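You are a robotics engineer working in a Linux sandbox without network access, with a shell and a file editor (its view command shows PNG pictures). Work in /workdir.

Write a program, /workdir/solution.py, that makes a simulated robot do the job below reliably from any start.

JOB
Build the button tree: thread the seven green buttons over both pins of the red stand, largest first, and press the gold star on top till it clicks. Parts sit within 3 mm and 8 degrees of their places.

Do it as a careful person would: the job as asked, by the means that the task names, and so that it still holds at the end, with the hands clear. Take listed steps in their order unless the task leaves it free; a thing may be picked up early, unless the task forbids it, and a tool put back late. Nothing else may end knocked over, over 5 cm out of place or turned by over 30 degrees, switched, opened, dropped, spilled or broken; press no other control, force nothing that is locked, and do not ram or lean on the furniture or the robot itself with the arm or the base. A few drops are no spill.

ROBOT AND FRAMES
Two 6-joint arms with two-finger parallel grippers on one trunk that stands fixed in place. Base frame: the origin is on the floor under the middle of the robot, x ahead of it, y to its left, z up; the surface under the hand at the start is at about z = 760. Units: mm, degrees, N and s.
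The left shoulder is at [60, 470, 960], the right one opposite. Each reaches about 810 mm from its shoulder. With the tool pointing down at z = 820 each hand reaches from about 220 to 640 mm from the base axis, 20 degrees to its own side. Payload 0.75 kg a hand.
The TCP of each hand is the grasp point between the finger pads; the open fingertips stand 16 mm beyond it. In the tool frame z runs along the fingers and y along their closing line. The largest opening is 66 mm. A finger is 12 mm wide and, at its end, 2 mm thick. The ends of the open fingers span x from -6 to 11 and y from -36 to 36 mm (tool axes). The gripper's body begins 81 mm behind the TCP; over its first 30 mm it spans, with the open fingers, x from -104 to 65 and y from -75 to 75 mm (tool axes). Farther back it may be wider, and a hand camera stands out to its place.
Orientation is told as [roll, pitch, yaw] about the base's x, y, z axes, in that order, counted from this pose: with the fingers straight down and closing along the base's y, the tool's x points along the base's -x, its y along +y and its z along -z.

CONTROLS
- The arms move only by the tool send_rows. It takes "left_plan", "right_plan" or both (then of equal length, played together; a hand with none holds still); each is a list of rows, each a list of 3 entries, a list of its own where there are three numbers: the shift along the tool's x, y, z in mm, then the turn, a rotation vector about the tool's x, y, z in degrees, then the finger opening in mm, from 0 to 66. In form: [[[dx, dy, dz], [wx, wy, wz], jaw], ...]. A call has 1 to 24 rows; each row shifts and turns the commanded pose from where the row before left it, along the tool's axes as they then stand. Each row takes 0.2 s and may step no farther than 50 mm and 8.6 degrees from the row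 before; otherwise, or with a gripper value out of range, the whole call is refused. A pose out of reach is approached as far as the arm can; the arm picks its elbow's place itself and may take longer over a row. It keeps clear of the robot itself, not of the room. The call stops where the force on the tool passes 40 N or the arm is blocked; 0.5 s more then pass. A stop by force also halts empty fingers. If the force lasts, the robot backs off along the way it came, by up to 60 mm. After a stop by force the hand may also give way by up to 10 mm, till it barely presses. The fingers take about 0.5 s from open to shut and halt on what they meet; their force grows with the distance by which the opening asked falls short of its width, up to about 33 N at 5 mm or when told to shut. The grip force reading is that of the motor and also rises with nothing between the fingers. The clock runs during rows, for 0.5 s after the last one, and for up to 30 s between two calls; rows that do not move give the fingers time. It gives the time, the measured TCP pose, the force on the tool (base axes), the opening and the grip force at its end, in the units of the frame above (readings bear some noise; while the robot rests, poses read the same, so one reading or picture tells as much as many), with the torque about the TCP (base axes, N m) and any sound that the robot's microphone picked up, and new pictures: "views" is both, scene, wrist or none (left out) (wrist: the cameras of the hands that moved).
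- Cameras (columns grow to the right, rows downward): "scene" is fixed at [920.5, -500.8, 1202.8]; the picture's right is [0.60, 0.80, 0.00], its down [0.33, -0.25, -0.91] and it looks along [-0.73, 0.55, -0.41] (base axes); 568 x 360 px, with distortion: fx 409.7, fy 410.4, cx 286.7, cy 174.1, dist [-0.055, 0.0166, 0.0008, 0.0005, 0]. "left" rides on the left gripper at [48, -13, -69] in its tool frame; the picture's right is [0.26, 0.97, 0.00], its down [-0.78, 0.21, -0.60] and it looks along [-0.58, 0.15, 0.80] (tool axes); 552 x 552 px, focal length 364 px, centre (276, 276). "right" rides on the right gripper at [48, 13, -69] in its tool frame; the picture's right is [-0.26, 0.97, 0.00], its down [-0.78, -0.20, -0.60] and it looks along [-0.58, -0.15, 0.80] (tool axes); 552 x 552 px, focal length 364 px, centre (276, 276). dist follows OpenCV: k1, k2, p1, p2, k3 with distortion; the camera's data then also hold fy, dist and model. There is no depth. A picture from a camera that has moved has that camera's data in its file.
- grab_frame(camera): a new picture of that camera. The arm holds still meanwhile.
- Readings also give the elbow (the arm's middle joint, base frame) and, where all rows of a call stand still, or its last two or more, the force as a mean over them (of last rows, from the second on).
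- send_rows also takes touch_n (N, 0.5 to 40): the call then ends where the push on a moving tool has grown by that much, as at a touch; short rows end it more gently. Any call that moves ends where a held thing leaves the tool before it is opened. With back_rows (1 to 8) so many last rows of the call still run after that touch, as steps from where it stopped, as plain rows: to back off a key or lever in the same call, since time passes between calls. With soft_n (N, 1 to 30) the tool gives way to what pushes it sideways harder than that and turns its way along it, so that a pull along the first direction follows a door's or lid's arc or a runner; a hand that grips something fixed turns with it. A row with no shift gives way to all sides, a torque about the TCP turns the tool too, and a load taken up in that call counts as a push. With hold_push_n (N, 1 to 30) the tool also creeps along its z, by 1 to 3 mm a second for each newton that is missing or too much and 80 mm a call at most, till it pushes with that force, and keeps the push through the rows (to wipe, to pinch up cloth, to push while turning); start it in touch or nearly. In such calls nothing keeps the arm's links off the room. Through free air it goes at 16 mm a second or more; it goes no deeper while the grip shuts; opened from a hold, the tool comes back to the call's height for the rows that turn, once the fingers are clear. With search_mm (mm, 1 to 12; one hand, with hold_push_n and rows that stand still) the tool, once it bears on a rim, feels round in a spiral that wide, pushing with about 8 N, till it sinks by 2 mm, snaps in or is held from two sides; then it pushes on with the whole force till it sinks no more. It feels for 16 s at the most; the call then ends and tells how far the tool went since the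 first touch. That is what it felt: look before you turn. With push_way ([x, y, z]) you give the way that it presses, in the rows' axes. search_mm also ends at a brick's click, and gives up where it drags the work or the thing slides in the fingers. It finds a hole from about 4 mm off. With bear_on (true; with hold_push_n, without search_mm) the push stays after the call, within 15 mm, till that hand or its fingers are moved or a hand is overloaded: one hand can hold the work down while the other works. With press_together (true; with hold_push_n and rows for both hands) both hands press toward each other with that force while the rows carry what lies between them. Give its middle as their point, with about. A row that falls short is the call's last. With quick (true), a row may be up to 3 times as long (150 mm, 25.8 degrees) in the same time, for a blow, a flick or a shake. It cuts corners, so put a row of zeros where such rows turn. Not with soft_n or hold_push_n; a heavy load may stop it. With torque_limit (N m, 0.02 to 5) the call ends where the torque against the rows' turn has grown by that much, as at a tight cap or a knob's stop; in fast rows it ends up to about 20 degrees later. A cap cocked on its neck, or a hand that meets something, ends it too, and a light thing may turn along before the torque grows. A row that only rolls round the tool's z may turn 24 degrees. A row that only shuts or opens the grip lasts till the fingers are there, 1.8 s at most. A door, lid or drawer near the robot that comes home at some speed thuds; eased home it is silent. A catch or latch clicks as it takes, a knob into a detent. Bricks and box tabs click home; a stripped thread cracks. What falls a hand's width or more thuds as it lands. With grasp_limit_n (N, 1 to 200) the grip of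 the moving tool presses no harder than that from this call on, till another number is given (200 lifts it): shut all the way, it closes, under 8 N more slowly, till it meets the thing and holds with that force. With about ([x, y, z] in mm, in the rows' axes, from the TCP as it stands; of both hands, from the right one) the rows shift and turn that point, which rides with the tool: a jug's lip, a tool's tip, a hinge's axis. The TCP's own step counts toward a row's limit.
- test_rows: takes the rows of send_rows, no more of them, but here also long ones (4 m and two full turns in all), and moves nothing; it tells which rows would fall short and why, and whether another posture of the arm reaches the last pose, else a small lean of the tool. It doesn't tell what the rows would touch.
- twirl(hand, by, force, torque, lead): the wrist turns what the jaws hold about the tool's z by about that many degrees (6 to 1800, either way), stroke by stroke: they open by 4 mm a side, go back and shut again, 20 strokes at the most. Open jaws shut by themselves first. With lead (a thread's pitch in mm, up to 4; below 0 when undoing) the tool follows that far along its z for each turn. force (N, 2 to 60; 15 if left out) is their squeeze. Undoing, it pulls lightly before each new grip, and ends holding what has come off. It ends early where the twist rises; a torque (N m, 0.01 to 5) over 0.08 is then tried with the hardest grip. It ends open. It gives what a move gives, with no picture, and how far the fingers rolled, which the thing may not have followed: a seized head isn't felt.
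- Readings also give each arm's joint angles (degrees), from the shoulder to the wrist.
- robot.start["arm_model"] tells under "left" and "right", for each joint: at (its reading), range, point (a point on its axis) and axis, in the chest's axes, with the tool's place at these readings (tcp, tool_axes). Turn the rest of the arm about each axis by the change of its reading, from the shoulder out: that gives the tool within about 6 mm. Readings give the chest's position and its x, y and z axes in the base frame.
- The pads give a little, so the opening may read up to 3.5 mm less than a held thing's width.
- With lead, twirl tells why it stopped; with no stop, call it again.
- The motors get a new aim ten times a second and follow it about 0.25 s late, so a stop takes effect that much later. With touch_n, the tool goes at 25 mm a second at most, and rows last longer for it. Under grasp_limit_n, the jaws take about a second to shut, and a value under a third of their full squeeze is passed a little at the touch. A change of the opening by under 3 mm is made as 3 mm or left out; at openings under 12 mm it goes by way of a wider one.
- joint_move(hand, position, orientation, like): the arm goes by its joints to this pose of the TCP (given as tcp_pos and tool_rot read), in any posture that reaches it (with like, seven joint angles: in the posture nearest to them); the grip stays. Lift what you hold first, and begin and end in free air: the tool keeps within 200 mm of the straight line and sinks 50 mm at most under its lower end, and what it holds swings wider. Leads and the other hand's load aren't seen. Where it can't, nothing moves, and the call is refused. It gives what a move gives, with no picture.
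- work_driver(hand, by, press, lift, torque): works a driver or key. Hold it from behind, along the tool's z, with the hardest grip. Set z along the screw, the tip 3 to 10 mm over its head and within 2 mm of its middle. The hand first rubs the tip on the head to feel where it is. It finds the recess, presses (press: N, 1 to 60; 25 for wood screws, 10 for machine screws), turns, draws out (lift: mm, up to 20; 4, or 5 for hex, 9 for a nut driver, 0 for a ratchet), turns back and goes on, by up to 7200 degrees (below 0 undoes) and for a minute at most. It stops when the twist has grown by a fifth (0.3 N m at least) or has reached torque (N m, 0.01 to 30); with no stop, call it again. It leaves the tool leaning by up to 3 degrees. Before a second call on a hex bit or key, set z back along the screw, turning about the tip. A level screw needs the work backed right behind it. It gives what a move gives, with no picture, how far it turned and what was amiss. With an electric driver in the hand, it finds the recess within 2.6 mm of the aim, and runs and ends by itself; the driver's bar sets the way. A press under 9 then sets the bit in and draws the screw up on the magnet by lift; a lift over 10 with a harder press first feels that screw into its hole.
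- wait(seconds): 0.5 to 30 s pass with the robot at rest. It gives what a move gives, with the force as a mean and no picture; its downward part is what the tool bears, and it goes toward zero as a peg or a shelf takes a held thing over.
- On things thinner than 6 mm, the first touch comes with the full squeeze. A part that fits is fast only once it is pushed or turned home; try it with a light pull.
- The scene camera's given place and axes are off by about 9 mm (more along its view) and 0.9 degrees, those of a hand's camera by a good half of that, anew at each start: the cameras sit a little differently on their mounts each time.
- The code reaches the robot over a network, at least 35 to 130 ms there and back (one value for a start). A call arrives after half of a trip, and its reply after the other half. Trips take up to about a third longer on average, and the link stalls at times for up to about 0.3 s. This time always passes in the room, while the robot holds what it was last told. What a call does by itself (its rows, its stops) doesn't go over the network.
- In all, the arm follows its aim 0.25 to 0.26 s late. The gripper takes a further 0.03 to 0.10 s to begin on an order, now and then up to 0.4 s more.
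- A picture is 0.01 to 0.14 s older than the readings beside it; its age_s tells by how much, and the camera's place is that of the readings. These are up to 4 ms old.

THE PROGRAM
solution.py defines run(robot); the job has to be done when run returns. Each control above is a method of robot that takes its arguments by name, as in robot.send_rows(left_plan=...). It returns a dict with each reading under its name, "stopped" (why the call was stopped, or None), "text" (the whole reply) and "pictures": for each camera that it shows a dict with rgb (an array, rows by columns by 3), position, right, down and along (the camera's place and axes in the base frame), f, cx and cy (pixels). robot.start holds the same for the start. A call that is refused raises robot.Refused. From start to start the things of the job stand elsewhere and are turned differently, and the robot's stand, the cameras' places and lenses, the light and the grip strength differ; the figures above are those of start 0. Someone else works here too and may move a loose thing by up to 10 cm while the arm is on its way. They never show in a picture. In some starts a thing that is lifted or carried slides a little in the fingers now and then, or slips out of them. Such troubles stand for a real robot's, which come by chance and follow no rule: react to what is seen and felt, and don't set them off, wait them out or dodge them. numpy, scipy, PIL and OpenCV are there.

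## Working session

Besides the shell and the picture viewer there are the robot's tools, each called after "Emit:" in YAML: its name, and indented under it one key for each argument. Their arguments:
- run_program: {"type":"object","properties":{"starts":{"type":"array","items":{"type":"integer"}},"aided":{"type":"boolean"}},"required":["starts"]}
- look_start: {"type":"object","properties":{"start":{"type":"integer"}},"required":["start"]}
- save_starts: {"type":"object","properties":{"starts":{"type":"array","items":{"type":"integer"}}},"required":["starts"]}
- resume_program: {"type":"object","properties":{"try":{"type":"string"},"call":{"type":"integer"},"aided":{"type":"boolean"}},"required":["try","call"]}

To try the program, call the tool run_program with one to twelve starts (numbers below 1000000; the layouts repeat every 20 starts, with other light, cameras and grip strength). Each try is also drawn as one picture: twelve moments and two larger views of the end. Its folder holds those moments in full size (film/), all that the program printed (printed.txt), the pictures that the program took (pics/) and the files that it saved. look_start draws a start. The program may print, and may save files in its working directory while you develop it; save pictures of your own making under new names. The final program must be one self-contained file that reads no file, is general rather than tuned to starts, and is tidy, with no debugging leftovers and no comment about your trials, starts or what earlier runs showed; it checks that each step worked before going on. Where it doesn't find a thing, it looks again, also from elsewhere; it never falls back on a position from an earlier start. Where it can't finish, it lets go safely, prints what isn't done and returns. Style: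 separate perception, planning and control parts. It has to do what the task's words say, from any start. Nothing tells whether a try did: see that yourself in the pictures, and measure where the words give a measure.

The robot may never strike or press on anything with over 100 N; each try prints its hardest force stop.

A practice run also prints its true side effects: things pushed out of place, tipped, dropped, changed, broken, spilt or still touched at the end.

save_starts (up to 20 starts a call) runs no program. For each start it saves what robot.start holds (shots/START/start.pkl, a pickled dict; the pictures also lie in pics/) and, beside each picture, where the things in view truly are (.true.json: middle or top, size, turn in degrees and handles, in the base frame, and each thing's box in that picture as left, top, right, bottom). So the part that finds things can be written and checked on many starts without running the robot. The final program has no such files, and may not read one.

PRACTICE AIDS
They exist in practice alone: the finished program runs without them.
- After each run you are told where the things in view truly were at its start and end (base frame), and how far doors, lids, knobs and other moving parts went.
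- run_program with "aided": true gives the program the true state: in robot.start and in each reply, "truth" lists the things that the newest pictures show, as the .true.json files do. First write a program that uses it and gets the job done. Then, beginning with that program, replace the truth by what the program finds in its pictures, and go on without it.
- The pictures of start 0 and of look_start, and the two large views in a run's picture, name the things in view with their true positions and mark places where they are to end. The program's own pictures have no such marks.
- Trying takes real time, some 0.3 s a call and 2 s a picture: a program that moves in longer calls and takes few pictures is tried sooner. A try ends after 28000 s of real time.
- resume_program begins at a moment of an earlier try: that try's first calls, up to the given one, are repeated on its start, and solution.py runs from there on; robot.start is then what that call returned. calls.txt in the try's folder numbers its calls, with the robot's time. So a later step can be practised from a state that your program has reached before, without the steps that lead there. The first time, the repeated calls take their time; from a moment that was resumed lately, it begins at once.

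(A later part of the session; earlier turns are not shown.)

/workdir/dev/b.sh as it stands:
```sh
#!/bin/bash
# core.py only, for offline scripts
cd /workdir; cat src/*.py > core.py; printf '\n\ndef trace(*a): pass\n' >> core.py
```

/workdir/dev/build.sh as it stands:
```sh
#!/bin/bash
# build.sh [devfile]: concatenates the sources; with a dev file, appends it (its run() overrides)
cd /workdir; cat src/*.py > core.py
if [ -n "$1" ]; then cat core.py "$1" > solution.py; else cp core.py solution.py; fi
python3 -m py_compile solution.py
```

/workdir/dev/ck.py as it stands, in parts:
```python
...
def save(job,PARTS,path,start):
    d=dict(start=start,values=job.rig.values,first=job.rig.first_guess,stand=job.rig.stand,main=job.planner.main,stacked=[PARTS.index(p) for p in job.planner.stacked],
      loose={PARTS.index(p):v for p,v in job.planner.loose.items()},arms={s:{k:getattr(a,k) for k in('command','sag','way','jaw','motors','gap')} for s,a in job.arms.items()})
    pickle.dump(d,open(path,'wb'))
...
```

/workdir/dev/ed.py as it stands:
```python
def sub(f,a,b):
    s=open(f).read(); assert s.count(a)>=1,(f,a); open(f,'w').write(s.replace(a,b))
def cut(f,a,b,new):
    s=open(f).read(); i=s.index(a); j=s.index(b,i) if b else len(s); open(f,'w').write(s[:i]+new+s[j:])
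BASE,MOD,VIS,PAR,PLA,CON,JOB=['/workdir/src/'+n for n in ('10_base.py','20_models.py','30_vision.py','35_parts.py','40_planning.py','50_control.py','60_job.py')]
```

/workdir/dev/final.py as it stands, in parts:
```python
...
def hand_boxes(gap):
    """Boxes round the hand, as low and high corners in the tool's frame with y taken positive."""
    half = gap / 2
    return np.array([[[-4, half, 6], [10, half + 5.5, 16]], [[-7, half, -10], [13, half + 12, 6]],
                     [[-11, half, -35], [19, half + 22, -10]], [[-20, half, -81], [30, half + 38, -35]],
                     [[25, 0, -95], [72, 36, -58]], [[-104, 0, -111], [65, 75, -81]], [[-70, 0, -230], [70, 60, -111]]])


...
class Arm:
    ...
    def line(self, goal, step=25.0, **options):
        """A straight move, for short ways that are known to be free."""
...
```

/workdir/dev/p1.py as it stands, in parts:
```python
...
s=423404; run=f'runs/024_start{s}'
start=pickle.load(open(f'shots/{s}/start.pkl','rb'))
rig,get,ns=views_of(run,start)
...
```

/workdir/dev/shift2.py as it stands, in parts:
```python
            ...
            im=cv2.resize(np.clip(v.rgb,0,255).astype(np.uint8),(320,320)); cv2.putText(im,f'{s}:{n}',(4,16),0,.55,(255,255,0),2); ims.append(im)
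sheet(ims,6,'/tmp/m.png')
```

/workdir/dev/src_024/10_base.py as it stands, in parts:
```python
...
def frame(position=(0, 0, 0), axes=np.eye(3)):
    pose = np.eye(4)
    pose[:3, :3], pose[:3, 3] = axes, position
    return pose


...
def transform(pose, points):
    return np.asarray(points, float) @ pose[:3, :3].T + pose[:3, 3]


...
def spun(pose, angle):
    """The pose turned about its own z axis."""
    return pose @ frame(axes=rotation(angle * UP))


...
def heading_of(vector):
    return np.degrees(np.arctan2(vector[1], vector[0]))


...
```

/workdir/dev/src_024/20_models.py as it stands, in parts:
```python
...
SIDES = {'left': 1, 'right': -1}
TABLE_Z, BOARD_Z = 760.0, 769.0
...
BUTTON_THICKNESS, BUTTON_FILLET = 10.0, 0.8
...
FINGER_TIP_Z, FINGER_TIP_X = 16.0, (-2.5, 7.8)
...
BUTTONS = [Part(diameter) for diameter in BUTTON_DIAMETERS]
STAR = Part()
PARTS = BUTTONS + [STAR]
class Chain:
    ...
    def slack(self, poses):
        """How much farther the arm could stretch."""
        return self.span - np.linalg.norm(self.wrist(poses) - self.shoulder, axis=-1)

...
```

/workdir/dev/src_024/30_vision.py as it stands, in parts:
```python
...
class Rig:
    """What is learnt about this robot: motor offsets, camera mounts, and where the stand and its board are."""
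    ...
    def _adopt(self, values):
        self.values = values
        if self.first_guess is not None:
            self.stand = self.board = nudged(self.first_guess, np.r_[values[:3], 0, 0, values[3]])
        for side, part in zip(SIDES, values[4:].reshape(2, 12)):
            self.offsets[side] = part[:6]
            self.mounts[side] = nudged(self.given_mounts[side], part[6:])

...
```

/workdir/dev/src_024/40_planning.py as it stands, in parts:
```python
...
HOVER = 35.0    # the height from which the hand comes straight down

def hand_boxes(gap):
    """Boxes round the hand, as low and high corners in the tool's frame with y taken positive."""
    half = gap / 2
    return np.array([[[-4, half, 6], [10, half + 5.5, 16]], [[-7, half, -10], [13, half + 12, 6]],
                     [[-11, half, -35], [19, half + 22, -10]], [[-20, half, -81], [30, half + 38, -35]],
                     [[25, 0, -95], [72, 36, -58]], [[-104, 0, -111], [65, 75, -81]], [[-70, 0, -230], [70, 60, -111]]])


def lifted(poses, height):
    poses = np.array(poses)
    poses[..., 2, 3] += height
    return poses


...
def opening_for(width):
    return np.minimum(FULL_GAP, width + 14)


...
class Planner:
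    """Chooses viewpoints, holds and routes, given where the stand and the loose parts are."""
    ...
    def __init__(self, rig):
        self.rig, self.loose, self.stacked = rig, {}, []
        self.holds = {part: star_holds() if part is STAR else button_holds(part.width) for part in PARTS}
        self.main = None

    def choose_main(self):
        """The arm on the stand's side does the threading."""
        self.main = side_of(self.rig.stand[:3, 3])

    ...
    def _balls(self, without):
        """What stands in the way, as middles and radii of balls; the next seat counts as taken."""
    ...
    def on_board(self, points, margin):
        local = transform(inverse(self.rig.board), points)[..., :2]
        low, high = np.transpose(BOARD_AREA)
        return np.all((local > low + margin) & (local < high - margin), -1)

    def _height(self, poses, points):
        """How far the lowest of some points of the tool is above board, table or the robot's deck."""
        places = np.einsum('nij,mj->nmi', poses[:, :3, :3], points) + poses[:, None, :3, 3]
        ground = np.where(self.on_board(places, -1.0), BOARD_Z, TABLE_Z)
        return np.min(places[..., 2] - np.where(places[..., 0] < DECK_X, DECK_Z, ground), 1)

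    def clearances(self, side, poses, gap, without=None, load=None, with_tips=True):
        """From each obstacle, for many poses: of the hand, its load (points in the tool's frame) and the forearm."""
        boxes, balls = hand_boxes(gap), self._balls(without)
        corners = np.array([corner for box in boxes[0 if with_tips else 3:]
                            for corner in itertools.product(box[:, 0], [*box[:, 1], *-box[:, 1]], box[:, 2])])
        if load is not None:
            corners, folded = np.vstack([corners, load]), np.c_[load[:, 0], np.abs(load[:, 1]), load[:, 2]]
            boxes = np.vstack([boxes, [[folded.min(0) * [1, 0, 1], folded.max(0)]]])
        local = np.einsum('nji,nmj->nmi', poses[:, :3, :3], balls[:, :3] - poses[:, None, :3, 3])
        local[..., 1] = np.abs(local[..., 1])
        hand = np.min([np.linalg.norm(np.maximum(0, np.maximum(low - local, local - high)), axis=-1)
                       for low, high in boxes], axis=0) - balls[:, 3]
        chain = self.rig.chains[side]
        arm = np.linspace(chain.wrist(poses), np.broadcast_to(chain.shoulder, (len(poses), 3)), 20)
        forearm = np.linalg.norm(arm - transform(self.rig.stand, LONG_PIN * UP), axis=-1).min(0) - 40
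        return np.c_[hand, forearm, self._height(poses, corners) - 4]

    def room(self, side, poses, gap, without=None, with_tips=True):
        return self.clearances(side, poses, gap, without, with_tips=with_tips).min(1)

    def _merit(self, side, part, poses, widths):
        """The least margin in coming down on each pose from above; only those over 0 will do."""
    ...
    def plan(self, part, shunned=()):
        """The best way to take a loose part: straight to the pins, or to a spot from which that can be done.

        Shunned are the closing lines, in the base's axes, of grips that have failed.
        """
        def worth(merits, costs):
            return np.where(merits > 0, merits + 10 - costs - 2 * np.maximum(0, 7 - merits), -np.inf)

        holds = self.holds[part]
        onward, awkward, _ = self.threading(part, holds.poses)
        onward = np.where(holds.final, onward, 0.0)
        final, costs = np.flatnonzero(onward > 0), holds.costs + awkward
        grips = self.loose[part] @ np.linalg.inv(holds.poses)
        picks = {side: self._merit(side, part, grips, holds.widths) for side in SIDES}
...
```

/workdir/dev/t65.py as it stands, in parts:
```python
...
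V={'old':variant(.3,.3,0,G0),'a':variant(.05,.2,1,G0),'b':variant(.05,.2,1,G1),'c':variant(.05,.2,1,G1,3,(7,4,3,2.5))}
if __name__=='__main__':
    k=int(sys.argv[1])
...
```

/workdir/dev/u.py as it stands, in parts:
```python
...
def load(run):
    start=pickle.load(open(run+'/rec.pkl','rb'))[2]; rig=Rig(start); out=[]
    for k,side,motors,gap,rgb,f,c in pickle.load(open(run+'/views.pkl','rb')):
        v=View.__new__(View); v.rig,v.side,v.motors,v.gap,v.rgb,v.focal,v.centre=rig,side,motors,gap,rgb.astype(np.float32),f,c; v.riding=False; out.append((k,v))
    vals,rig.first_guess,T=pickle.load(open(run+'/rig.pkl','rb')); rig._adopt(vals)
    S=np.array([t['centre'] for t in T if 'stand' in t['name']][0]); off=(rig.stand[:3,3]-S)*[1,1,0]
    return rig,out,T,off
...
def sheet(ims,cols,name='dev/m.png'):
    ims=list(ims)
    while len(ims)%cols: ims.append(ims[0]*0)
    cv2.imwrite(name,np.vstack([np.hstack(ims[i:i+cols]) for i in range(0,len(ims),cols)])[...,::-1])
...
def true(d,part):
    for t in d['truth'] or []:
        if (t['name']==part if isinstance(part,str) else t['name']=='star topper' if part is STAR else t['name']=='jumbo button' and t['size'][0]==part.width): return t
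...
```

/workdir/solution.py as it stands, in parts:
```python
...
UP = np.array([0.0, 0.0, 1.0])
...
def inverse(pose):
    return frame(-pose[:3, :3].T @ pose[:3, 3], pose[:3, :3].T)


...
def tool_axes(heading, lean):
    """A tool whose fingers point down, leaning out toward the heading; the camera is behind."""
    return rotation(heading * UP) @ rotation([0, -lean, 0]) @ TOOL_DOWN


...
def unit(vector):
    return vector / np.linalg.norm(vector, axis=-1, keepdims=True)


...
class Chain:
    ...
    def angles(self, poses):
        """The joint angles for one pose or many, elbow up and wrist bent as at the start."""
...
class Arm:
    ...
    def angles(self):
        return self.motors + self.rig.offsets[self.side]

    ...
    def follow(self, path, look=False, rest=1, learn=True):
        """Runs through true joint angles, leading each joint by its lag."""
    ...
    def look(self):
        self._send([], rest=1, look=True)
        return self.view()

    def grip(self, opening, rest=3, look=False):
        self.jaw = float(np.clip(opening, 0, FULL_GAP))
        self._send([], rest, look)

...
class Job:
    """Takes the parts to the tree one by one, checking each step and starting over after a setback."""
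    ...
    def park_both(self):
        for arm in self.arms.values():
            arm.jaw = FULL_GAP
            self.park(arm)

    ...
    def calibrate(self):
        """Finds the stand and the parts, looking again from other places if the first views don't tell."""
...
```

```bash
cd /workdir && nproc; ls shots/0 shots/0/pics; python3 - <<'E'
import json,glob
for s in range(20):
    T={}
    for f in glob.glob(f'shots/{s}/pics/*.true.json'):
        j=json.load(open(f)); j=j if isinstance(j,list) else j.get('things',j)
        for t in j: T[(t['name'],tuple(t.get('centre',t.get('middle',[]))))]=t
    if s==0:
        for k,t in list(T.items())[:4]: print(t)
    st=[k[1] for k in T if 'stand' in k[0]]
    print(s,st,[ (round(k[1][0]),round(k[1][1])) for k in T if 'jumbo' in k[0] or 'star top' in k[0]])
E
```

```text
2
shots/0:
pics
start.pkl

shots/0/pics:
000_left.json
000_left.png
000_left.true.json
000_right.json
000_right.png
000_right.true.json
000_scene.json
000_scene.png
000_scene.true.json
{'name': 'jumbo button', 'centre': [423.0, 32.0, 774.0], 'size': [58.0, 58.0, 10.0], 'yaw': -89.0, 'tilt': 0, 'foot_top_z': [769.0, 779.0], 'box': [127, 186, 179, 237]}
{'name': 'jumbo button', 'centre': [544.0, -188.0, 771.0], 'size': [52.0, 52.0, 10.0], 'yaw': 97.0, 'tilt': 13, 'foot_top_z': [759.0, 782.0]}
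{'name': 'jumbo button', 'centre': [350.0, -37.0, 774.0], 'size': [46.0, 46.0, 10.0], 'yaw': 111.0, 'tilt': 0, 'foot_top_z': [769.0, 779.0], 'box': [56, 99, 110, 152]}
{'name': 'jumbo button', 'centre': [375.0, -306.0, 774.0], 'size': [40.0, 40.0, 10.0], 'yaw': -64.0, 'tilt': 0, 'foot_top_z': [769.0, 779.0]}
0 [(465.0, -100.0, 842.0)] [(423, 32), (544, -188), (350, -37), (375, -306), (392, 180), (533, -34), (342, -95), (350, -178)]
1 [(465.0, -50.0, 842.0)] [(356, -65), (504, -145), (316, 85), (521, -316), (523, 228), (536, 129), (473, 16), (458, -342)]
2 [(415.0, -50.0, 842.0)] [(410, -137), (479, 185), (296, 107), (341, -246), (300, -150), (484, -338), (409, 174), (259, -258)]
3 [(465.0, 50.0, 842.0)] [(370, 53), (474, 196), (326, 156), (317, -77), (389, 134), (536, -28), (408, 218), (334, -252)]
4 [(465.0, -100.0, 842.0)] [(509, -237), (534, 7), (507, 219), (415, -376), (345, -44), (451, 51), (408, -166), (425, -247)]
5 [(415.0, 50.0, 842.0)] [(430, -62), (327, 242), (266, -17), (276, -187), (256, 67), (255, 127), (345, -10), (380, -182)]
6 [(465.0, 100.0, 842.0)] [(486, -186), (389, 378), (354, 178), (496, -27), (457, 191), (343, -67), (534, 190), (310, 84)]
7 [(465.0, -100.0, 842.0)] [(490, -188), (486, 28), (449, 148), (404, -386), (310, 30), (326, -267), (515, 194), (381, -306)]
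8 [(415.0, -50.0, 842.0)] [(444, 104), (289, -12), (306, -107), (381, -375), (483, 217), (362, 45), (350, 113), (323, -242)]
9 [(415.0, -150.0, 842.0)] [(329, -111), (391, 72), (257, -21), (290, -437), (472, -2), (407, -368), (353, 153), (492, -78)]
10 [(415.0, 50.0, 842.0)] [(433, -51), (329, 192), (318, 72), (271, -264), (271, -107), (394, -251), (263, 7), (465, -275)]
11 [(415.0, -100.0, 842.0)] [(461, -183), (469, 63), (284, 26), (312, -297), (315, -162), (338, -376), (390, -2), (353, -225)]
12 [(515.0, 50.0, 842.0)] [(363, -235), (425, 228), (439, 140), (361, -21), (383, -118), (445, -4), (362, 201), (434, -179)]
13 [(465.0, -100.0, 842.0)] [(489, -199), (338, 197), (379, -81), (477, -387), (490, 155), (341, -148), (394, 164), (352, -432)]
14 [(465.0, 100.0, 842.0)] [(324, -204), (313, 105), (355, 275), (386, 68), (434, -20), (352, -84), (395, 178), (557, -211)]
15 [(515.0, -50.0, 842.0)] [(408, -172), (389, 76), (422, -26), (528, 28), (480, 116), (394, -285), (499, 205), (549, -354)]
16 [(465.0, -100.0, 842.0)] [(368, -98), (440, 164), (316, 212), (339, -338), (466, -203), (450, -282), (339, 96), (401, -359)]
17 [(415.0, -50.0, 842.0)] [(461, -214), (453, 262), (321, 113), (258, -77), (489, 49), (296, 38), (331, -61), (248, -136)]
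18 [(415.0, 0.0, 842.0)] [(493, -260), (430, 252), (463, -117), (300, -270), (495, 24), (485, 114), (361, -105), (295, 43)]
19 [(415.0, -150.0, 842.0)] [(292, -188), (484, 65), (395, 138), (315, -93), (273, 60), (392, -400), (307, -30), (448, -46)]
```

```bash
cd /workdir && cat > dev/p2.py <<'E'
# how often a moved part has no grip
from u import *
import json
def scene(s):
    start=pickle.load(open(f'shots/{s}/start.pkl','rb')); rig=Rig(start); T={}
    for f in glob.glob(f'shots/{s}/pics/*.true.json'):
        j=json.load(open(f)); j=j if isinstance(j,list) else j['things']
        for t in j: T[(t['name'],tuple(t['centre']))]=t
    T=list(T.values()); st=[t for t in T if 'stand' in t['name']][0]
    rig.stand=rig.board=frame([*st['centre'][:2],BOARD_Z]); P=Planner(rig); P.choose_main(); loose={}
    for t in T:
        if 'jumbo' in t['name']:
            part=[p for p in BUTTONS if p.width==round(t['size'][0])][0]; loose[part]=spun(frame([*t['centre'][:2],BOARD_Z+5]),t['yaw'])
        if 'star top' in t['name']: loose[STAR]=spun(frame([*t['centre'][:2],BOARD_Z]),t['yaw'])@STAR.lying
    return rig,P,loose
def moved(P,loose,part,rng):
    while True:
        a=rng.uniform(0,2*np.pi); d=rng.uniform(50,100); c=transform(loose[part],part.middle)[:2]+d*np.array([np.cos(a),np.sin(a)])
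        if np.linalg.norm(c-P.rig.stand[:2,3])<48+part.reach+5 or c[0]<240: continue
        if any(np.linalg.norm(c-transform(v,p.middle)[:2])<p.reach+part.reach+8 for p,v in loose.items() if p is not part and PARTS.index(p)>PARTS.index(part)): continue
        z=BOARD_Z if P.on_board(np.r_[c,0],0) else TABLE_Z
        if z==TABLE_Z and P.on_board(np.r_[c,0],-part.reach): continue
        return spun(frame([*c,z]),rng.uniform(0,360))@part.lying
def cases(n=4):
    rng=np.random.default_rng(1)
    for s in range(20):
        rig,P,loose=scene(s)
        for k,part in enumerate(PARTS):
            for _ in range(n):
                P.stacked=PARTS[:k]; P.loose={p:v for p,v in loose.items() if PARTS.index(p)>=k}
                P.loose[part]=moved(P,loose,part,rng)
                yield s,P,part
if __name__=='__main__':
    out=[]
    for s,P,part in cases():
        H=P.holds[part]; grips=P.loose[part]@np.linalg.inv(H.poses)
        m=[P._merit(side,part,grips,H.widths).max() for side in SIDES]
        c=transform(P.loose[part],part.middle); out.append((s,part.width,*c,*(c-P.rig.stand[:3,3])[:2],*m))
    out=np.array(out); np.save('dev/p2.npy',out); bad=out[:,-2:].max(1)<=0
    print(len(out),bad.sum()); print(out[bad].round(0))
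E
time timeout 570 python3 dev/p2.py
```

```text
640 3
[[   0.   52.  562. -128.  765.   97.  -28.  -25.   -0.]
 [   4.   52.  631.  -14.  765.  166.   86.   -7.   -0.]
 [  15.   40.  605.    4.  765.   90.   54.   -0.   -0.]]
real	1m25.538s
user	1m21.101s
sys	0m4.250s
```

```bash
cd /workdir && cat > dev/x7.py <<'E'


def trace(*a): pass


def run(robot):
    import pickle
    job = Job(robot)
    job.calibrate()
    job.park_both()
    rig, left, right = job.rig, job.arms['left'], job.arms['right']
    out = []

    def aim(eye, target, up):
        z = unit(np.array(target, float) - eye); x = unit(np.cross(z, up)); y = np.cross(z, x)
        return frame(eye, np.c_[x, y, z]) @ inverse(rig.mounts['left'])

    def best_aim(target, ways):
        opts = [aim(np.array(target) + w, target, u) for w in ways for u in (UP, -UP, [1, 0, 0], [-1, 0, 0])]
        ease = [left.chain.ease(o) for o in opts]
        print('ease', max(ease))
        return opts[int(np.argmax(ease))]

    def jm(arm, goal):
        a, b = arm.angles, arm.chain.angles(goal)
        arm.follow(np.linspace(a, b, int(np.abs(a - b).max() / 6) + 2)[1:], rest=2)

    def shot(name):
        v = left.look()
        out.append((name, v.camera, v.focal, v.centre, np.uint8(np.clip(left.reply['pictures']['left']['rgb'], 0, 255)), right.pose, right.gap))

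    P = np.array([400., -150, 1000])
    jm(right, frame(P, tool_axes(0, 0)))
    jm(left, best_aim(P + [0, 0, 100], [np.array([dx, 330, dz]) for dx in (0,) for dz in (0, 20)]))
    for h in (0, 45, 90, 135, 180, 90, 0, -45, -90):
        g = frame(P, tool_axes(h, 0))
        if right.chain.ease(g) > -5:
            jm(right, g); shot(f'down{h}')
    right.grip(30); shot('gap30'); right.grip(66)
    jm(right, frame(P, tool_axes(0, 0)))
    for lean, h in ((45, 90), (90, 90)):
        g = frame(P + [0, 20, 100 * lean / 90], tool_axes(h, lean))
        print(lean, right.chain.ease(g))
        jm(right, g); shot(f'lean{lean}')
    for roll in (45, 90, -45, -90):
        jm(right, spun(g, roll)); shot(f'roll{roll}')
    pickle.dump(out, open('hand.pkl', 'wb'))
E
bash dev/build.sh dev/x7.py; grep -n "def trace" solution.py
```

```text
1712:def trace(*a): pass
```

Emit:
run_program:
  starts: [4]
  aided: true

```text
start 4: the program ran to its end; ended at 162 s after 65 calls; force stops 0; side effects: none; picture: runs/026_start4/film.png
truly, at the start (base frame, mm): jumbo button middle [509.0, -237.0, 774.0], turned 45.0 degrees; jumbo button middle [534.0, 7.0, 773.0], turned -142.0 degrees; jumbo button middle [507.0, 219.0, 771.0], turned 78.0 degrees; jumbo button middle [415.0, -376.0, 774.0], turned 168.0 degrees; jumbo button middle [345.0, -44.0, 774.0], turned -131.0 degrees; jumbo button middle [451.0, 51.0, 774.0], turned 3.0 degrees; jumbo button middle [408.0, -166.0, 774.0], turned -131.0 degrees; star topper middle [425.0, -247.0, 779.0], turned -136.0 degrees; tree stand middle [465.0, -100.0, 842.0], turned -90.0 degrees; button tree board middle [425.0, -100.0, 769.0], turned -90.0 degrees; foam square sheet middle [639.0, 80.0, 763.0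], turned -73.0 degrees
truly, at the end (base frame, mm): jumbo button middle [509.0, -237.0, 774.0], turned 45.0 degrees; jumbo button middle [534.0, 7.0, 773.0], turned -142.0 degrees; jumbo button middle [507.0, 219.0, 771.0], turned 78.0 degrees; jumbo button middle [415.0, -376.0, 774.0], turned 168.0 degrees; jumbo button middle [345.0, -44.0, 774.0], turned -131.0 degrees; jumbo button middle [451.0, 51.0, 774.0], turned 3.0 degrees; jumbo button middle [408.0, -166.0, 774.0], turned -131.0 degrees; star topper middle [425.0, -247.0, 779.0], turned -136.0 degrees; tree stand middle [465.0, -100.0, 842.0], turned -90.0 degrees; button tree board middle [425.0, -100.0, 769.0], turned -90.0 degrees; paper top hat middle [681.0, -99.0, 764.0], turned -3.0 degrees; foam square sheet middle [639.0, 80.0, 763.0], turned -73.0 degrees; white card scrap middle [695.0, -99.0, 762.0], its own corners [[665.0, -36.0, 762.0], [660.0, -163.0, 762.0], [733.0, -162.0, 762.0], [731.0, -35.0, 762.0]], 100% lying open
ease 57.61372540665343
45 42.8980696907077
90 52.548398253101254
```

```bash
cd /workdir && cp dev/final.py solution.py && bash dev/b.sh && cat > dev/h1.py <<'E'
from u import *
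D=pickle.load(open('runs/026_start4/hand.pkl','rb'))
def draw(im,cam,f,c,tool,boxes,col):
    T=inverse(cam)@tool
    for lo,hi in boxes:
        for sg in (1,-1):
            C=np.array(list(itertools.product(*zip(lo,hi))))*[1,sg,1]; p=transform(T,C); px=(f*p[:,:2]/p[:,2:]+c)
            for a in range(8):
                for b in (1,2,4):
                    if not a&b: cv2.line(im,tuple(np.int32(px[a])),tuple(np.int32(px[a|b])),col,1)
ims=[]
for name,cam,f,c,rgb,tool,gap in D:
    im=np.uint8(255*(rgb/255.)**0.55).copy()
    draw(im,cam,f,c,tool,hand_boxes(gap)[4:],(255,0,255))
    cv2.putText(im,name,(5,20),0,.7,(255,255,0),2); ims.append(im[40:500,60:500]); 
    print(name,transform(inverse(tool),cam[:3,3]).round())
sheet(ims[:8],4,'/tmp/m.png'); sheet(ims[8:],4,'/tmp/m2.png')
E
python3 dev/h1.py
```

```text
down0 [   3.  321. -121.]
down45 [-228.  233. -119.]
down90 [-322.    3. -118.]
down135 [-228. -227. -120.]
down180 [  -2. -324. -117.]
down90 [-323.    3. -119.]
down0 [   2.  322. -111.]
down-45 [ 229.  227. -119.]
down-90 [ 321.   -0. -119.]
gap30 [ 321.   -3. -119.]
lean45 [-264.    0.  166.]
lean90 [-19.   4. 301.]
roll45 [ -8.  11. 302.]
roll90 [  4.  20. 301.]
roll-45 [ -6.  -7. 302.]
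roll-90 [  0. -23. 300.]
```

View /tmp/m.png

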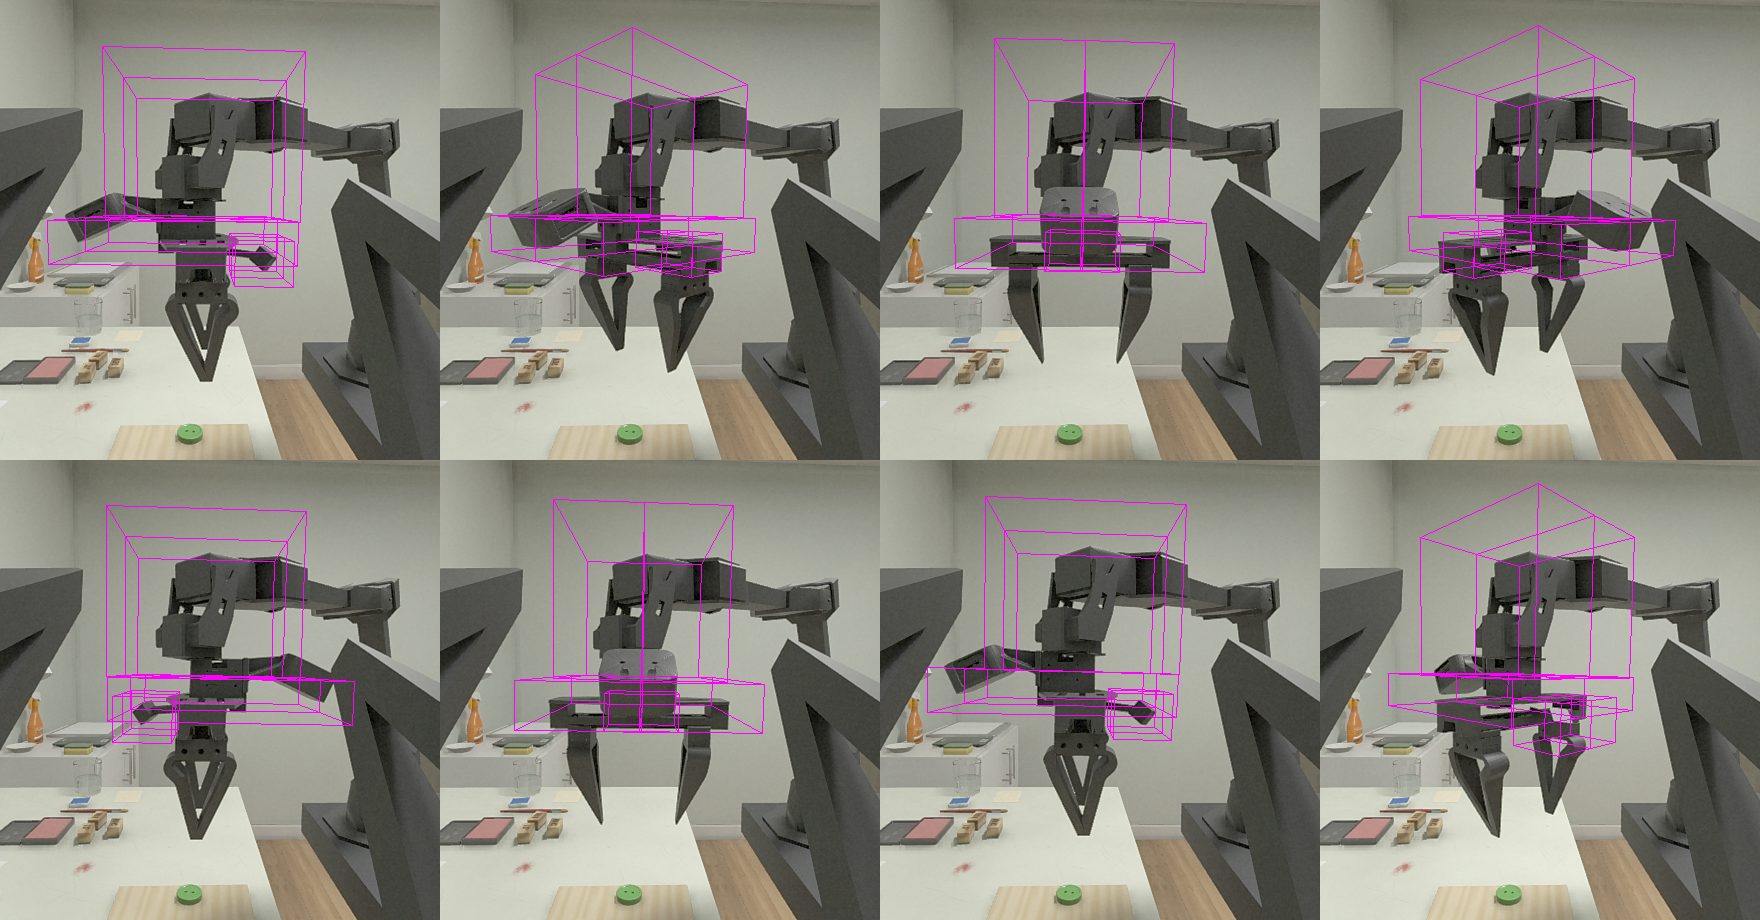

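```bash
cd /workdir && cat > dev/h2.py <<'E'
from u import *
D={}
for d in pickle.load(open('runs/026_start4/hand.pkl','rb')): D.setdefault(d[0],d)
def rect(name,axes,fixed,ra,rb,k=2.6):
    _,cam,f,c,rgb,tool,gap=D[name]; T=inverse(cam)@tool
    A,B=np.meshgrid(np.arange(*ra,1/k),np.arange(*rb,1/k)); P=np.zeros(A.shape+(3,)); P[...,axes[0]]=A; P[...,axes[1]]=B; P[...,3-sum(axes)]=fixed
    p=transform(T,P); px=np.float32(f*p[...,:2]/p[...,2:]+c)
    im=cv2.remap(np.uint8(255*(rgb/255.)**0.5),px[...,0],px[...,1],cv2.INTER_CUBIC); g=im.copy()
    for a in range(ra[0],ra[1],20): x=int((a-ra[0])*k); cv2.line(g,(x,0),(x,9999),(255,0,0) if a else (0,0,255),1); cv2.putText(im,str(a),(x+2,12),0,.4,(0,0,255),1); cv2.putText(g,str(a),(x+2,12),0,.4,(0,0,255),1)
    for b in range(rb[0],rb[1],20): y=int((b-rb[0])*k); cv2.line(g,(0,y),(9999,y),(255,0,0) if b else (0,0,255),1); cv2.putText(im,str(b),(2,y+12),0,.4,(0,0,255),1); cv2.putText(g,str(b),(2,y+12),0,.4,(0,0,255),1)
    im=cv2.addWeighted(im,.7,g,.3,0); cv2.putText(im,f'{name} {"xyz"[axes[0]]}-{"xyz"[axes[1]]} at {fixed}',(200,im.shape[0]-8),0,.55,(0,0,0),2); return im
ims=[rect('down0',(0,2),10,(-120,120),(-220,20)),rect('down180',(0,2),-10,(-120,120),(-220,20)),rect('down-90',(1,2),15,(-120,120),(-220,20)),
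     rect('down90',(1,2),-95,(-120,120),(-220,20)),rect('lean90',(0,1),-85,(-120,120),(-120,120)),rect('gap30',(1,2),15,(-120,120),(-220,20))]
sheet(ims,3,'/tmp/m.png')
E
python3 dev/h2.py
```

```text
(no output)
```

View /tmp/m.png

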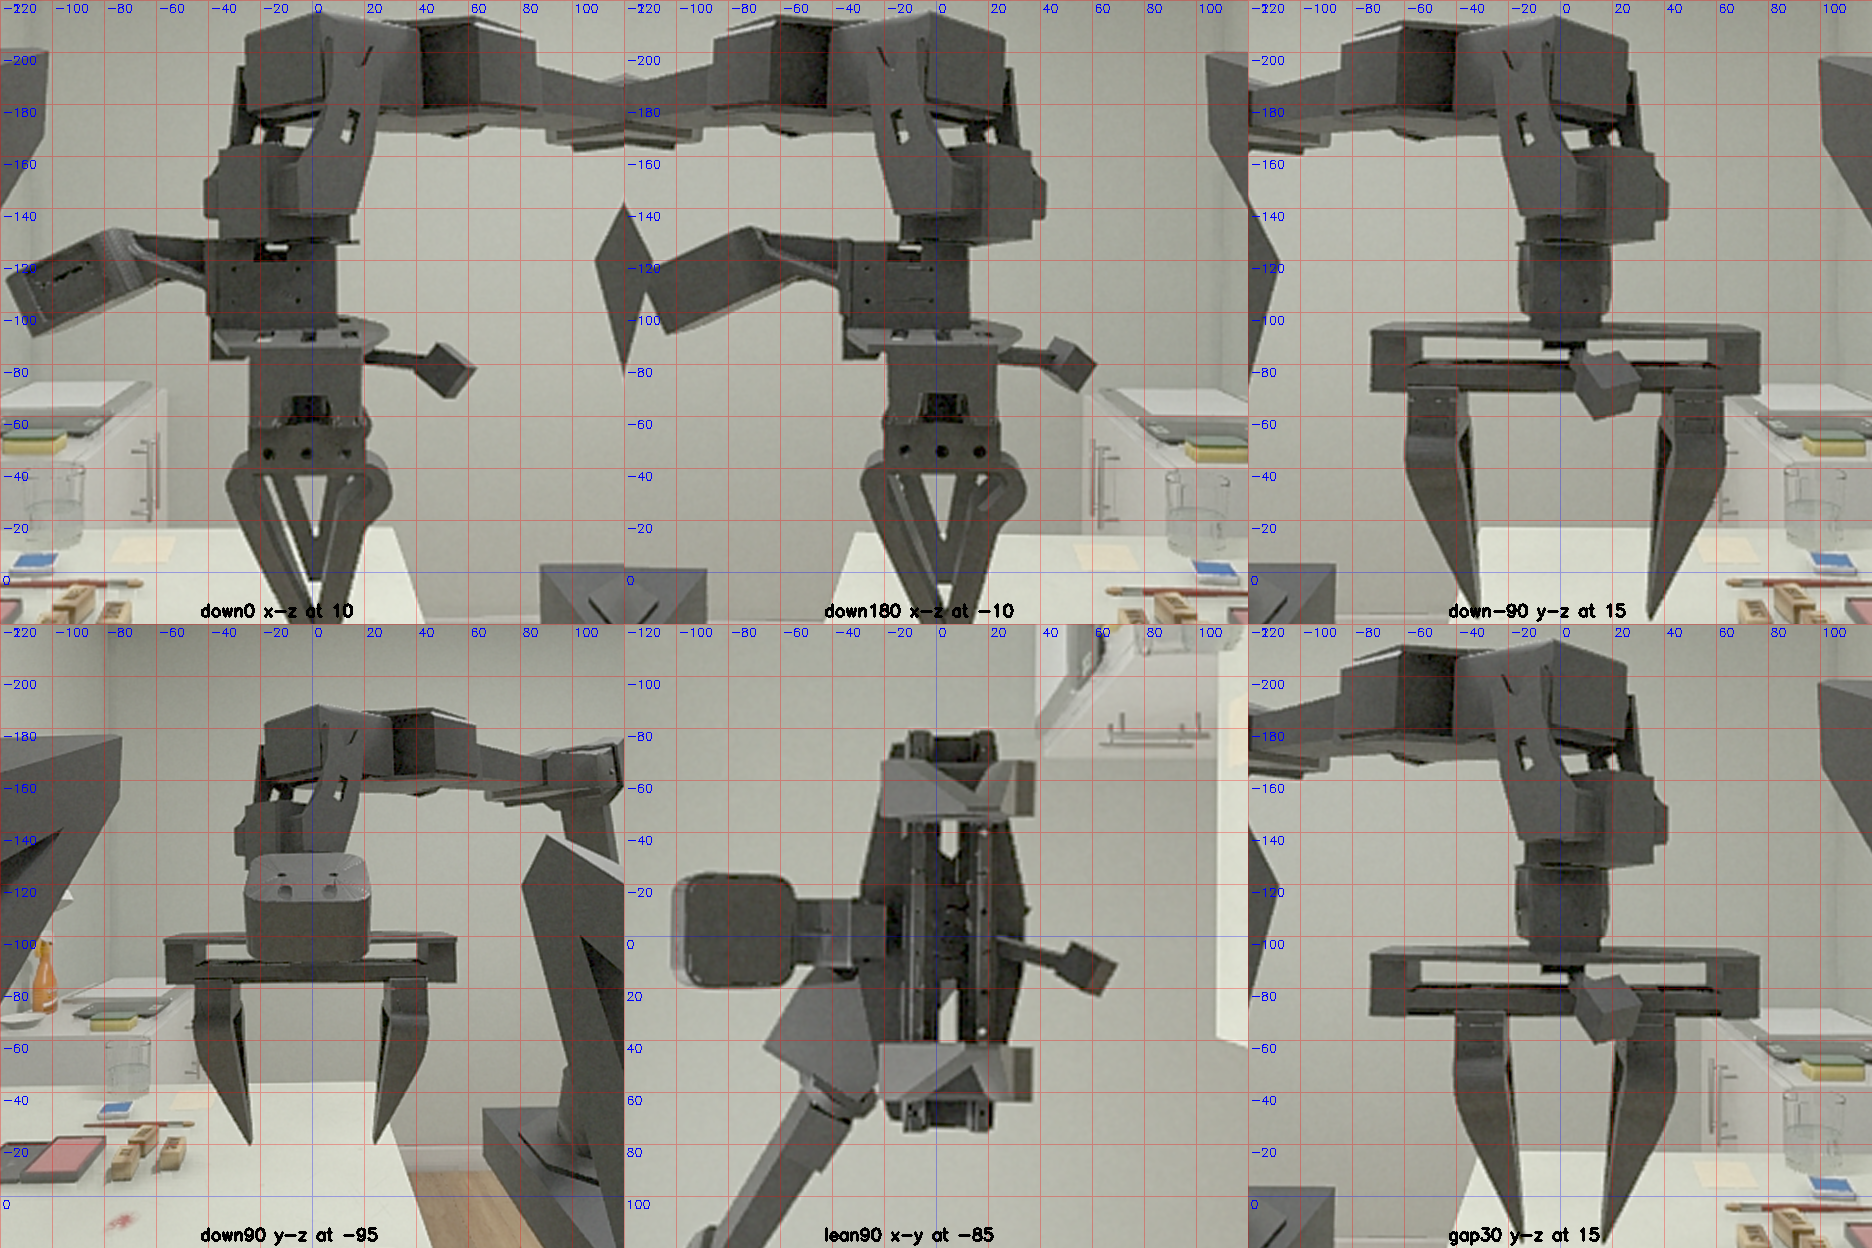

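```bash
cd /workdir && cat > dev/e46.py <<'E'
from ed import *
cut(PLA,'def hand_boxes(gap):','def lifted(','''# Boxes are low and high corners in the tool's frame, with y taken positive.
ROOMY_BODY = [[[25, 0, -95], [72, 36, -58]], [[-104, 0, -111], [65, 75, -81]], [[-70, 0, -230], [70, 60, -111]]]
SNUG_BODY = [[[25, 0, -90], [68, 32, -59]], [[-23, 0, -98], [28, 76, -67]], [[-38, 0, -128], [36, 42, -81]],
             [[-114, 0, -135], [-38, 25, -88]], [[-42, 0, -230], [42, 42, -128]]]    # camera, rail, motor, bracket, wrist


def finger_boxes(gap):
    half = gap / 2
    return [[[-4, half, 6], [10, half + 5.5, 16]], [[-7, half, -10], [13, half + 12, 6]],
            [[-11, half, -35], [19, half + 22, -10]], [[-20, half, -81], [30, half + 38, -35]]]


''')
sub(PLA,'boxes, balls = hand_boxes(gap), self._balls(without)','boxes, balls = np.array(finger_boxes(gap) + self.body), self._balls(without)')
sub(PLA,'''        self.main = None

''','''        self.main, self.body = None, ROOMY_BODY

''')
sub(PLA,'''        Shunned are the closing lines, in the base's axes, of grips that have failed.
        """
''','''        Shunned are the closing lines, in the base's axes, of grips that have failed. The hand's body is
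        given ample room, unless the part can only be reached with less.
        """
        for body in (ROOMY_BODY, SNUG_BODY):
            self.body = body
            plan = self._best_plan(part, shunned)
            if plan is not None:
                break
        return plan

    def _best_plan(self, part, shunned):
''')
E
cd dev && python3 e46.py && cd .. && bash dev/b.sh && cat > dev/p3.py <<'E'
from u import *
start,values,first,loose=pickle.load(open('dev/p1.pkl','rb')); rig=Rig(start); rig.first_guess=first; rig._adopt(values)
P=Planner(rig); P.choose_main(); P.loose={p:loose[p.width] for p in PARTS if p.width in loose}; P.stacked=[BUTTONS[0]]; part=BUTTONS[1]
P.body=SNUG_BODY
H=P.holds[part]; grips=P.loose[part]@np.linalg.inv(H.poses)
LH=list(itertools.product(range(-20,71,5),np.arange(0,360,7.5).tolist()))
for side in SIDES:
    ch=rig.chains[side]; gap=opening_for(52)
    tips=np.array([[x,y/2,FINGER_TIP_Z] for x in FINGER_TIP_X for y in (-gap,-52,52,gap)])
    M=np.c_[ch.ease(grips),ch.ease(lifted(grips,HOVER)),8*(P._height(grips,tips)+1.5),1.5*(P.room(side,grips,gap,part,False)-3),1.5*(P.room(side,lifted(grips,HOVER),gap,part,False)-3)]
    for k in np.argsort(-M.min(1))[:6]:
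        c=P.clearances(side,grips[k:k+1],gap,part,with_tips=False)[0]
        print(side,LH[k],'head',round(heading_of(grips[k][:3,1])-90),M[k],'slack',ch.slack(grips[k]).round(1),ch.angles(grips[k]).round(),'hand',c[:-2].min().round(1),c[-2:])
t=time.time(); p=P.plan(part); print(p.side,p.spot, time.time()-t, P.body is SNUG_BODY)
g=P.loose[part]@inverse(p.hold); print(g, P._merit(p.side,part,g[None],52))
E
python3 dev/p3.py
```

```text
left (45, 7.5) head -61 [-10.5   -2.49  38.45  -9.98  -1.78] slack 13.6 [ 43.  71.  36.  25.  31. -33.] hand -3.7 [124.47  -1.1 ]
left (45, 0.0) head -68 [-17.98  -9.55  39.18  -6.2    5.55] slack 6.4 [ 42.  74.  28.  31.  39. -44.] hand 1.4 [135.95  -1.13]
left (50, 7.5) head -61 [ -4.93   3.45  38.46 -18.73  -1.26] slack 24.7 [ 43.  68.  44.  38.  23. -47.] hand -3.2 [135.21  -9.48]
left (50, 0.0) head -68 [-10.57  -2.01  39.19 -18.77   6.62] slack 16.8 [ 41.  71.  38.  44.  31. -58.] hand 1.5 [146.96  -9.51]
left (50, 15.0) head -53 [ -2.04   1.46  37.75 -18.98 -11.14] slack 29.4 [ 45.  67.  47.  23.  17. -27.] hand -9.7 [122.91  -9.62]
left (45, 15.0) head -53 [ -7.05   0.86  37.74 -18.98 -11.22] slack 17.8 [ 45.  69.  39.  13.  27. -17.] hand -9.7 [112.42  -1.24]
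right (-15, 307.5) head -121 [-2.03  1.52 35.51 -2.45 15.56] slack 11.3 [ 37.  67.  33.   5.  67. 156.] hand 1.4 [36.98 34.45]
right (-15, 300.0) head -128 [ 0.08  3.81 35.03 -2.54 12.86] slack 13.6 [ 38.  65.  36.   3.  65. 165.] hand 1.3 [32.33 34.26]
right (15, 127.5) head 59 [-7.08 -3.32 35.51 -4.38  8.51] slack 6.5 [ 37.  69.  28.   5.  69. -23.] hand 0.1 [35.93 33.3 ]
right (-15, 292.5) head -136 [ -6.48  -6.55  34.63 -10.38   9.76] slack 14.9 [ 39.  65.  37.   0.  64. 174.] hand -3.9 [28.06 34.09]
right (-20, 300.0) head -128 [ 11.07  14.18  34.95 -10.62   3.2 ] slack 30.4 [ 37.  60.  48.   5.  53. 163.] hand -4.1 [30.44 31.5 ]
right (-20, 307.5) head -121 [  9.21  15.14  35.41 -12.51   8.53] slack 27.3 [ 36.  61.  46.   8.  55. 153.] hand -5.3 [36.61 31.7 ]Traceback (most recent call last):
  File "/workdir/dev/p3.py", line 14, in <module>
    t=time.time(); p=P.plan(part); print(p.side,p.spot, time.time()-t, P.body is SNUG_BODY)
                                         ^^^^^^
AttributeError: 'NoneType' object has no attribute 'side'
```

```bash
cd /workdir && cat > dev/p4.py <<'E'
from u import *
start,values,first,loose=pickle.load(open('dev/p1.pkl','rb')); rig=Rig(start); rig.first_guess=first; rig._adopt(values)
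P=Planner(rig); P.choose_main(); P.loose={p:loose[p.width] for p in PARTS if p.width in loose}; P.stacked=[BUTTONS[0]]; part=BUTTONS[1]
P.body=SNUG_BODY
def bh(width,leans,heads):
    out=[]
    for lean,heading in itertools.product(leans,heads):
        anchor = np.mean(FINGER_TIP_X) + 4.2 * np.clip(lean / 25, -1, 1)
        height = 1.8 - BUTTON_THICKNESS / 2 + max((x - anchor) * np.sin(np.radians(lean)) for x in FINGER_TIP_X)
        out.append(frame([anchor, 0, FINGER_TIP_Z]) @ inverse(frame(height * UP, tool_axes(heading, lean))))
    return np.array(out),list(itertools.product(leans,heads))
Hp,LH=bh(52,range(-45,56,1),np.arange(0,360,2.5).tolist())
pose=frame(P.loose[part][:3,3]); grips=pose@np.linalg.inv(Hp)
balls=P._balls(part); boxes=np.array(finger_boxes(66)+SNUG_BODY)
for side in SIDES:
    ch=rig.chains[side]; gap=66
    e=ch.ease(grips); ok=np.flatnonzero(e>-4); g=grips[ok]
    M=np.c_[e[ok],1.5*(P.room(side,g,gap,part,False)-3),1.5*(P.room(side,lifted(g,HOVER),gap,part,False)-3)]
    for j in np.argsort(-M.min(1))[:40:5]:
        k=ok[j]; loc=transform(inverse(grips[k]),balls[:,:3]); loc[:,1]=abs(loc[:,1])
        d=np.array([np.linalg.norm(np.maximum(0,np.maximum(lo-loc,loc-hi)),axis=-1)-balls[:,3] for lo,hi in boxes]); b,i=np.unravel_index(d.argmin(),d.shape)
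        print(side,LH[k],M[j],'slack',ch.slack(grips[k]).round(1),ch.angles(grips[k]).round(),'box',b,'ball',(balls[i,:3]-rig.stand[:3,3]).round(),balls[i,3],d.min().round(1),loc[i].round())
E
python3 dev/p4.py
```

```text
left (50, 305.0) [ -3.34 -17.38  -9.25] slack 26.2 [ 45.  67.  45.  24.  20. -29.] box 3 ball [18. 13. 34.] 13.0 -8.6 [ -5.  75. -34.]
left (50, 307.5) [ -2.67 -19.85 -12.07] slack 27.3 [ 45.  67.  46.  18.  19. -21.] box 3 ball [18. 13. 34.] 13.0 -10.2 [ -3.  74. -36.]
left (51, 310.0) [ -2.36 -22.17 -13.5 ] slack 30.2 [ 46.  66.  48.  12.  16. -14.] box 3 ball [18. 13. 34.] 13.0 -11.8 [ -2.  72. -38.]
left (53, 302.5) [ -2.19 -23.25  -4.29] slack 31.0 [ 44.  67.  48.  40.  17. -47.] box 3 ball [18. 13. 34.] 13.0 -5.8 [ -9.  76. -30.]
left (50, 312.5) [ -2.07 -24.   -13.5 ] slack 28.2 [47. 67. 46.  2. 17. -3.] box 3 ball [18. 13. 34.] 13.0 -13.0 [  1.  71. -41.]
left (51, 317.5) [ -1.93 -24.   -13.5 ] slack 29.9 [ 48.  66.  47. -16.  16.  19.] box 3 ball [18. 13. 34.] 13.0 -13.0 [  4.  67. -45.]
left (48, 315.0) [ -3.96 -24.   -13.5 ] slack 23.5 [47. 67. 43. -5. 21.  6.] box 3 ball [18. 13. 34.] 13.0 -13.0 [  5.  69. -43.]
left (52, 325.0) [ -3.29 -24.   -13.5 ] slack 28.1 [ 50.  67.  46. -38.  20.  46.] box 3 ball [22.  0. 34.] 13.0 -13.0 [  2.  68. -43.]
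right (-15, 232.5) [ 1.03 -0.29 13.89] slack 14.8 [ 37.  65.  37.   4.  64. 163.] box 6 ball [21. 12. 71.] 6.0 2.8 [-39.  49. -75.]
right (-16, 232.5) [ 3.58 -2.57 11.91] slack 18.2 [ 37.  64.  39.   5.  61. 163.] box 6 ball [24.  0. 71.] 6.0 1.3 [-45.  39. -78.]
right (-16, 230.0) [ 4.05 -4.36 10.29] slack 18.8 [ 38.  63.  40.   4.  61. 166.] box 6 ball [21. 12. 71.] 6.0 0.1 [-39.  46. -77.]
right (16, 55.0) [-0.88 -5.11  6.02] slack 12.6 [ 37.  66.  35.   5.  64. -20.] box 4 ball [ 21. -12.  71.] 6.0 -0.4 [ 60.  38. -81.]
right (-18, 230.0) [ 8.39 -5.97  5.81] slack 25.6 [ 37.  61.  45.   5.  57. 165.] box 6 ball [21. 12. 71.] 6.0 -1.0 [-37.  46. -78.]
right (-15, 227.5) [ 1.91 -6.82 12.71] slack 15.9 [ 38.  65.  38.   3.  63. 169.] box 7 ball [ 12. -21.  71.] 6.0 -1.5 [-72.  27. -84.]
right (-18, 237.5) [ 6.71 -8.   14.3 ] slack 23.1 [ 37.  62.  43.   7.  58. 156.] box 6 ball [24.  0. 71.] 6.0 -2.3 [-38.  45. -79.]
right (47, 97.5) [-3.54 -8.45 -1.55] slack 23.4 [ 26.  67.  43.  51.  63. -94.] box 2 ball [36.  0.  6.] 12.0 -2.6 [ 13.  64. -10.]
```

```bash
cd /workdir && cat > dev/e47.py <<'E'
from ed import *
cut(PLA,'SNUG_BODY =','def finger_boxes','''SNUG_BODY = [[[25, 0, -90], [68, 32, -59]], [[-23, 0, -98], [28, 76, -67]], [[-31, 0, -98], [36, 45, -88]],
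             [[-40, 0, -131], [20, 19, -81]], [[-114, 0, -135], [-40, 25, -90]], [[-42, 0, -230], [42, 42, -128]]]


''')
E
cd dev && python3 e47.py && cd .. && bash dev/b.sh && python3 dev/p4.py | grep right; python3 dev/p3.py | tail -14; sed -i 's/hand_boxes(gap)\[4:\]/np.array(finger_boxes(gap)[3:]+SNUG_BODY)/' dev/h1.py; python3 dev/h1.py >/dev/null; python3 - <<'E'
import cv2,numpy as np
a=cv2.imread('/tmp/m.png'); b=cv2.imread('/tmp/m2.png')
t=[a[60:400,20:380],a[60:400,460:820],a[60:400,900:1260],b[60:400,20:380],b[60:400,900:1260],b[60:400,1340:1700]]
cv2.imwrite('/tmp/m3.png',cv2.resize(np.vstack([np.hstack(t[:3]),np.hstack(t[3:])]),None,fx=1.5,fy=1.5,interpolation=cv2.INTER_CUBIC))
E
```

```text
right (-17, 232.5) [ 5.86  3.65 15.1 ] slack 21.5 [ 37.  63.  42.   5.  59. 163.] box 8 ball [ 12. -21.  71.] 6.0 5.4 [-66.  36. -86.]
right (-15, 235.0) [ 0.43  4.18 22.  ] slack 14.1 [ 37.  65.  36.   5.  64. 160.] box 5 ball [12. 21. 71.] 6.0 5.8 [-35.  64. -74.]
right (-16, 230.0) [ 4.05 -1.23 14.2 ] slack 18.8 [ 38.  63.  40.   4.  61. 166.] box 8 ball [ 12. -21.  71.] 6.0 2.2 [-69.  32. -85.]
right (-18, 235.0) [ 7.37 -2.24 17.52] slack 24.0 [ 37.  62.  44.   7.  58. 159.] box 5 ball [12. 21. 71.] 6.0 1.5 [-31.  64. -76.]
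right (-14, 237.5) [-3.27  2.17 19.37] slack 10.1 [ 37.  67.  32.   5.  68. 158.] box 5 ball [12. 21. 71.] 6.0 4.4 [-33.  66. -73.]
right (-15, 240.0) [-1.12 -4.17 13.92] slack 12.4 [ 37.  66.  34.   6.  66. 155.] box 5 ball [12. 21. 71.] 6.0 0.2 [-29.  68. -73.]
right (16, 57.5) [-1.61 -4.57  9.19] slack 11.8 [ 37.  66.  34.   6.  65. -22.] box 3 ball [12. 21. 71.] 6.0 -0.0 [ 36.  66. -74.]
right (-15, 225.0) [-3.64 -5.75 14.23] slack 16.2 [ 38.  64.  38.   2.  63. 172.] box 8 ball [  0. -24.  71.] 6.0 -0.8 [-83.  29. -87.]
right (-15, 300.0) head -128 [ 0.08  3.81 35.03  1.35 17.12] slack 13.6 [ 38.  65.  36.   3.  65. 165.] hand 3.9 [32.33 34.26]
right (-20, 300.0) head -128 [11.07 14.18 34.95 -0.89  7.83] slack 30.4 [ 37.  60.  48.   5.  53. 163.] hand 2.4 [30.44 31.5 ]
right (-15, 307.5) head -121 [-2.03  1.52 35.51 -1.83 15.56] slack 11.3 [ 37.  67.  33.   5.  67. 156.] hand 1.8 [36.98 34.45]
right (15, 127.5) head 59 [-7.08 -3.32 35.51 -4.38  8.51] slack 6.5 [ 37.  69.  28.   5.  69. -23.] hand 0.1 [35.93 33.3 ]
right (-15, 292.5) head -136 [-6.48 -6.55 34.63 -8.42  9.76] slack 14.9 [ 39.  65.  37.   0.  64. 174.] hand -2.6 [28.06 34.09]
right (-20, 307.5) head -121 [  9.21  15.14  35.41 -12.51   8.53] slack 27.3 [ 36.  61.  46.   8.  55. 153.] hand -5.3 [36.61 31.7 ]
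right [[  1.     0.     0.   356.43]
 [  0.     1.     0.    51.41]
 [  0.     0.     1.   774.  ]
 [  0.     0.     0.     1.  ]] 24.984812021255493 True
[[  0.59   0.79   0.17 561.12]
 [  0.77  -0.62   0.18 -70.17]
 [  0.25   0.02  -0.97 779.59]
 [  0.     0.     0.     1.  ]] [0.08]
```

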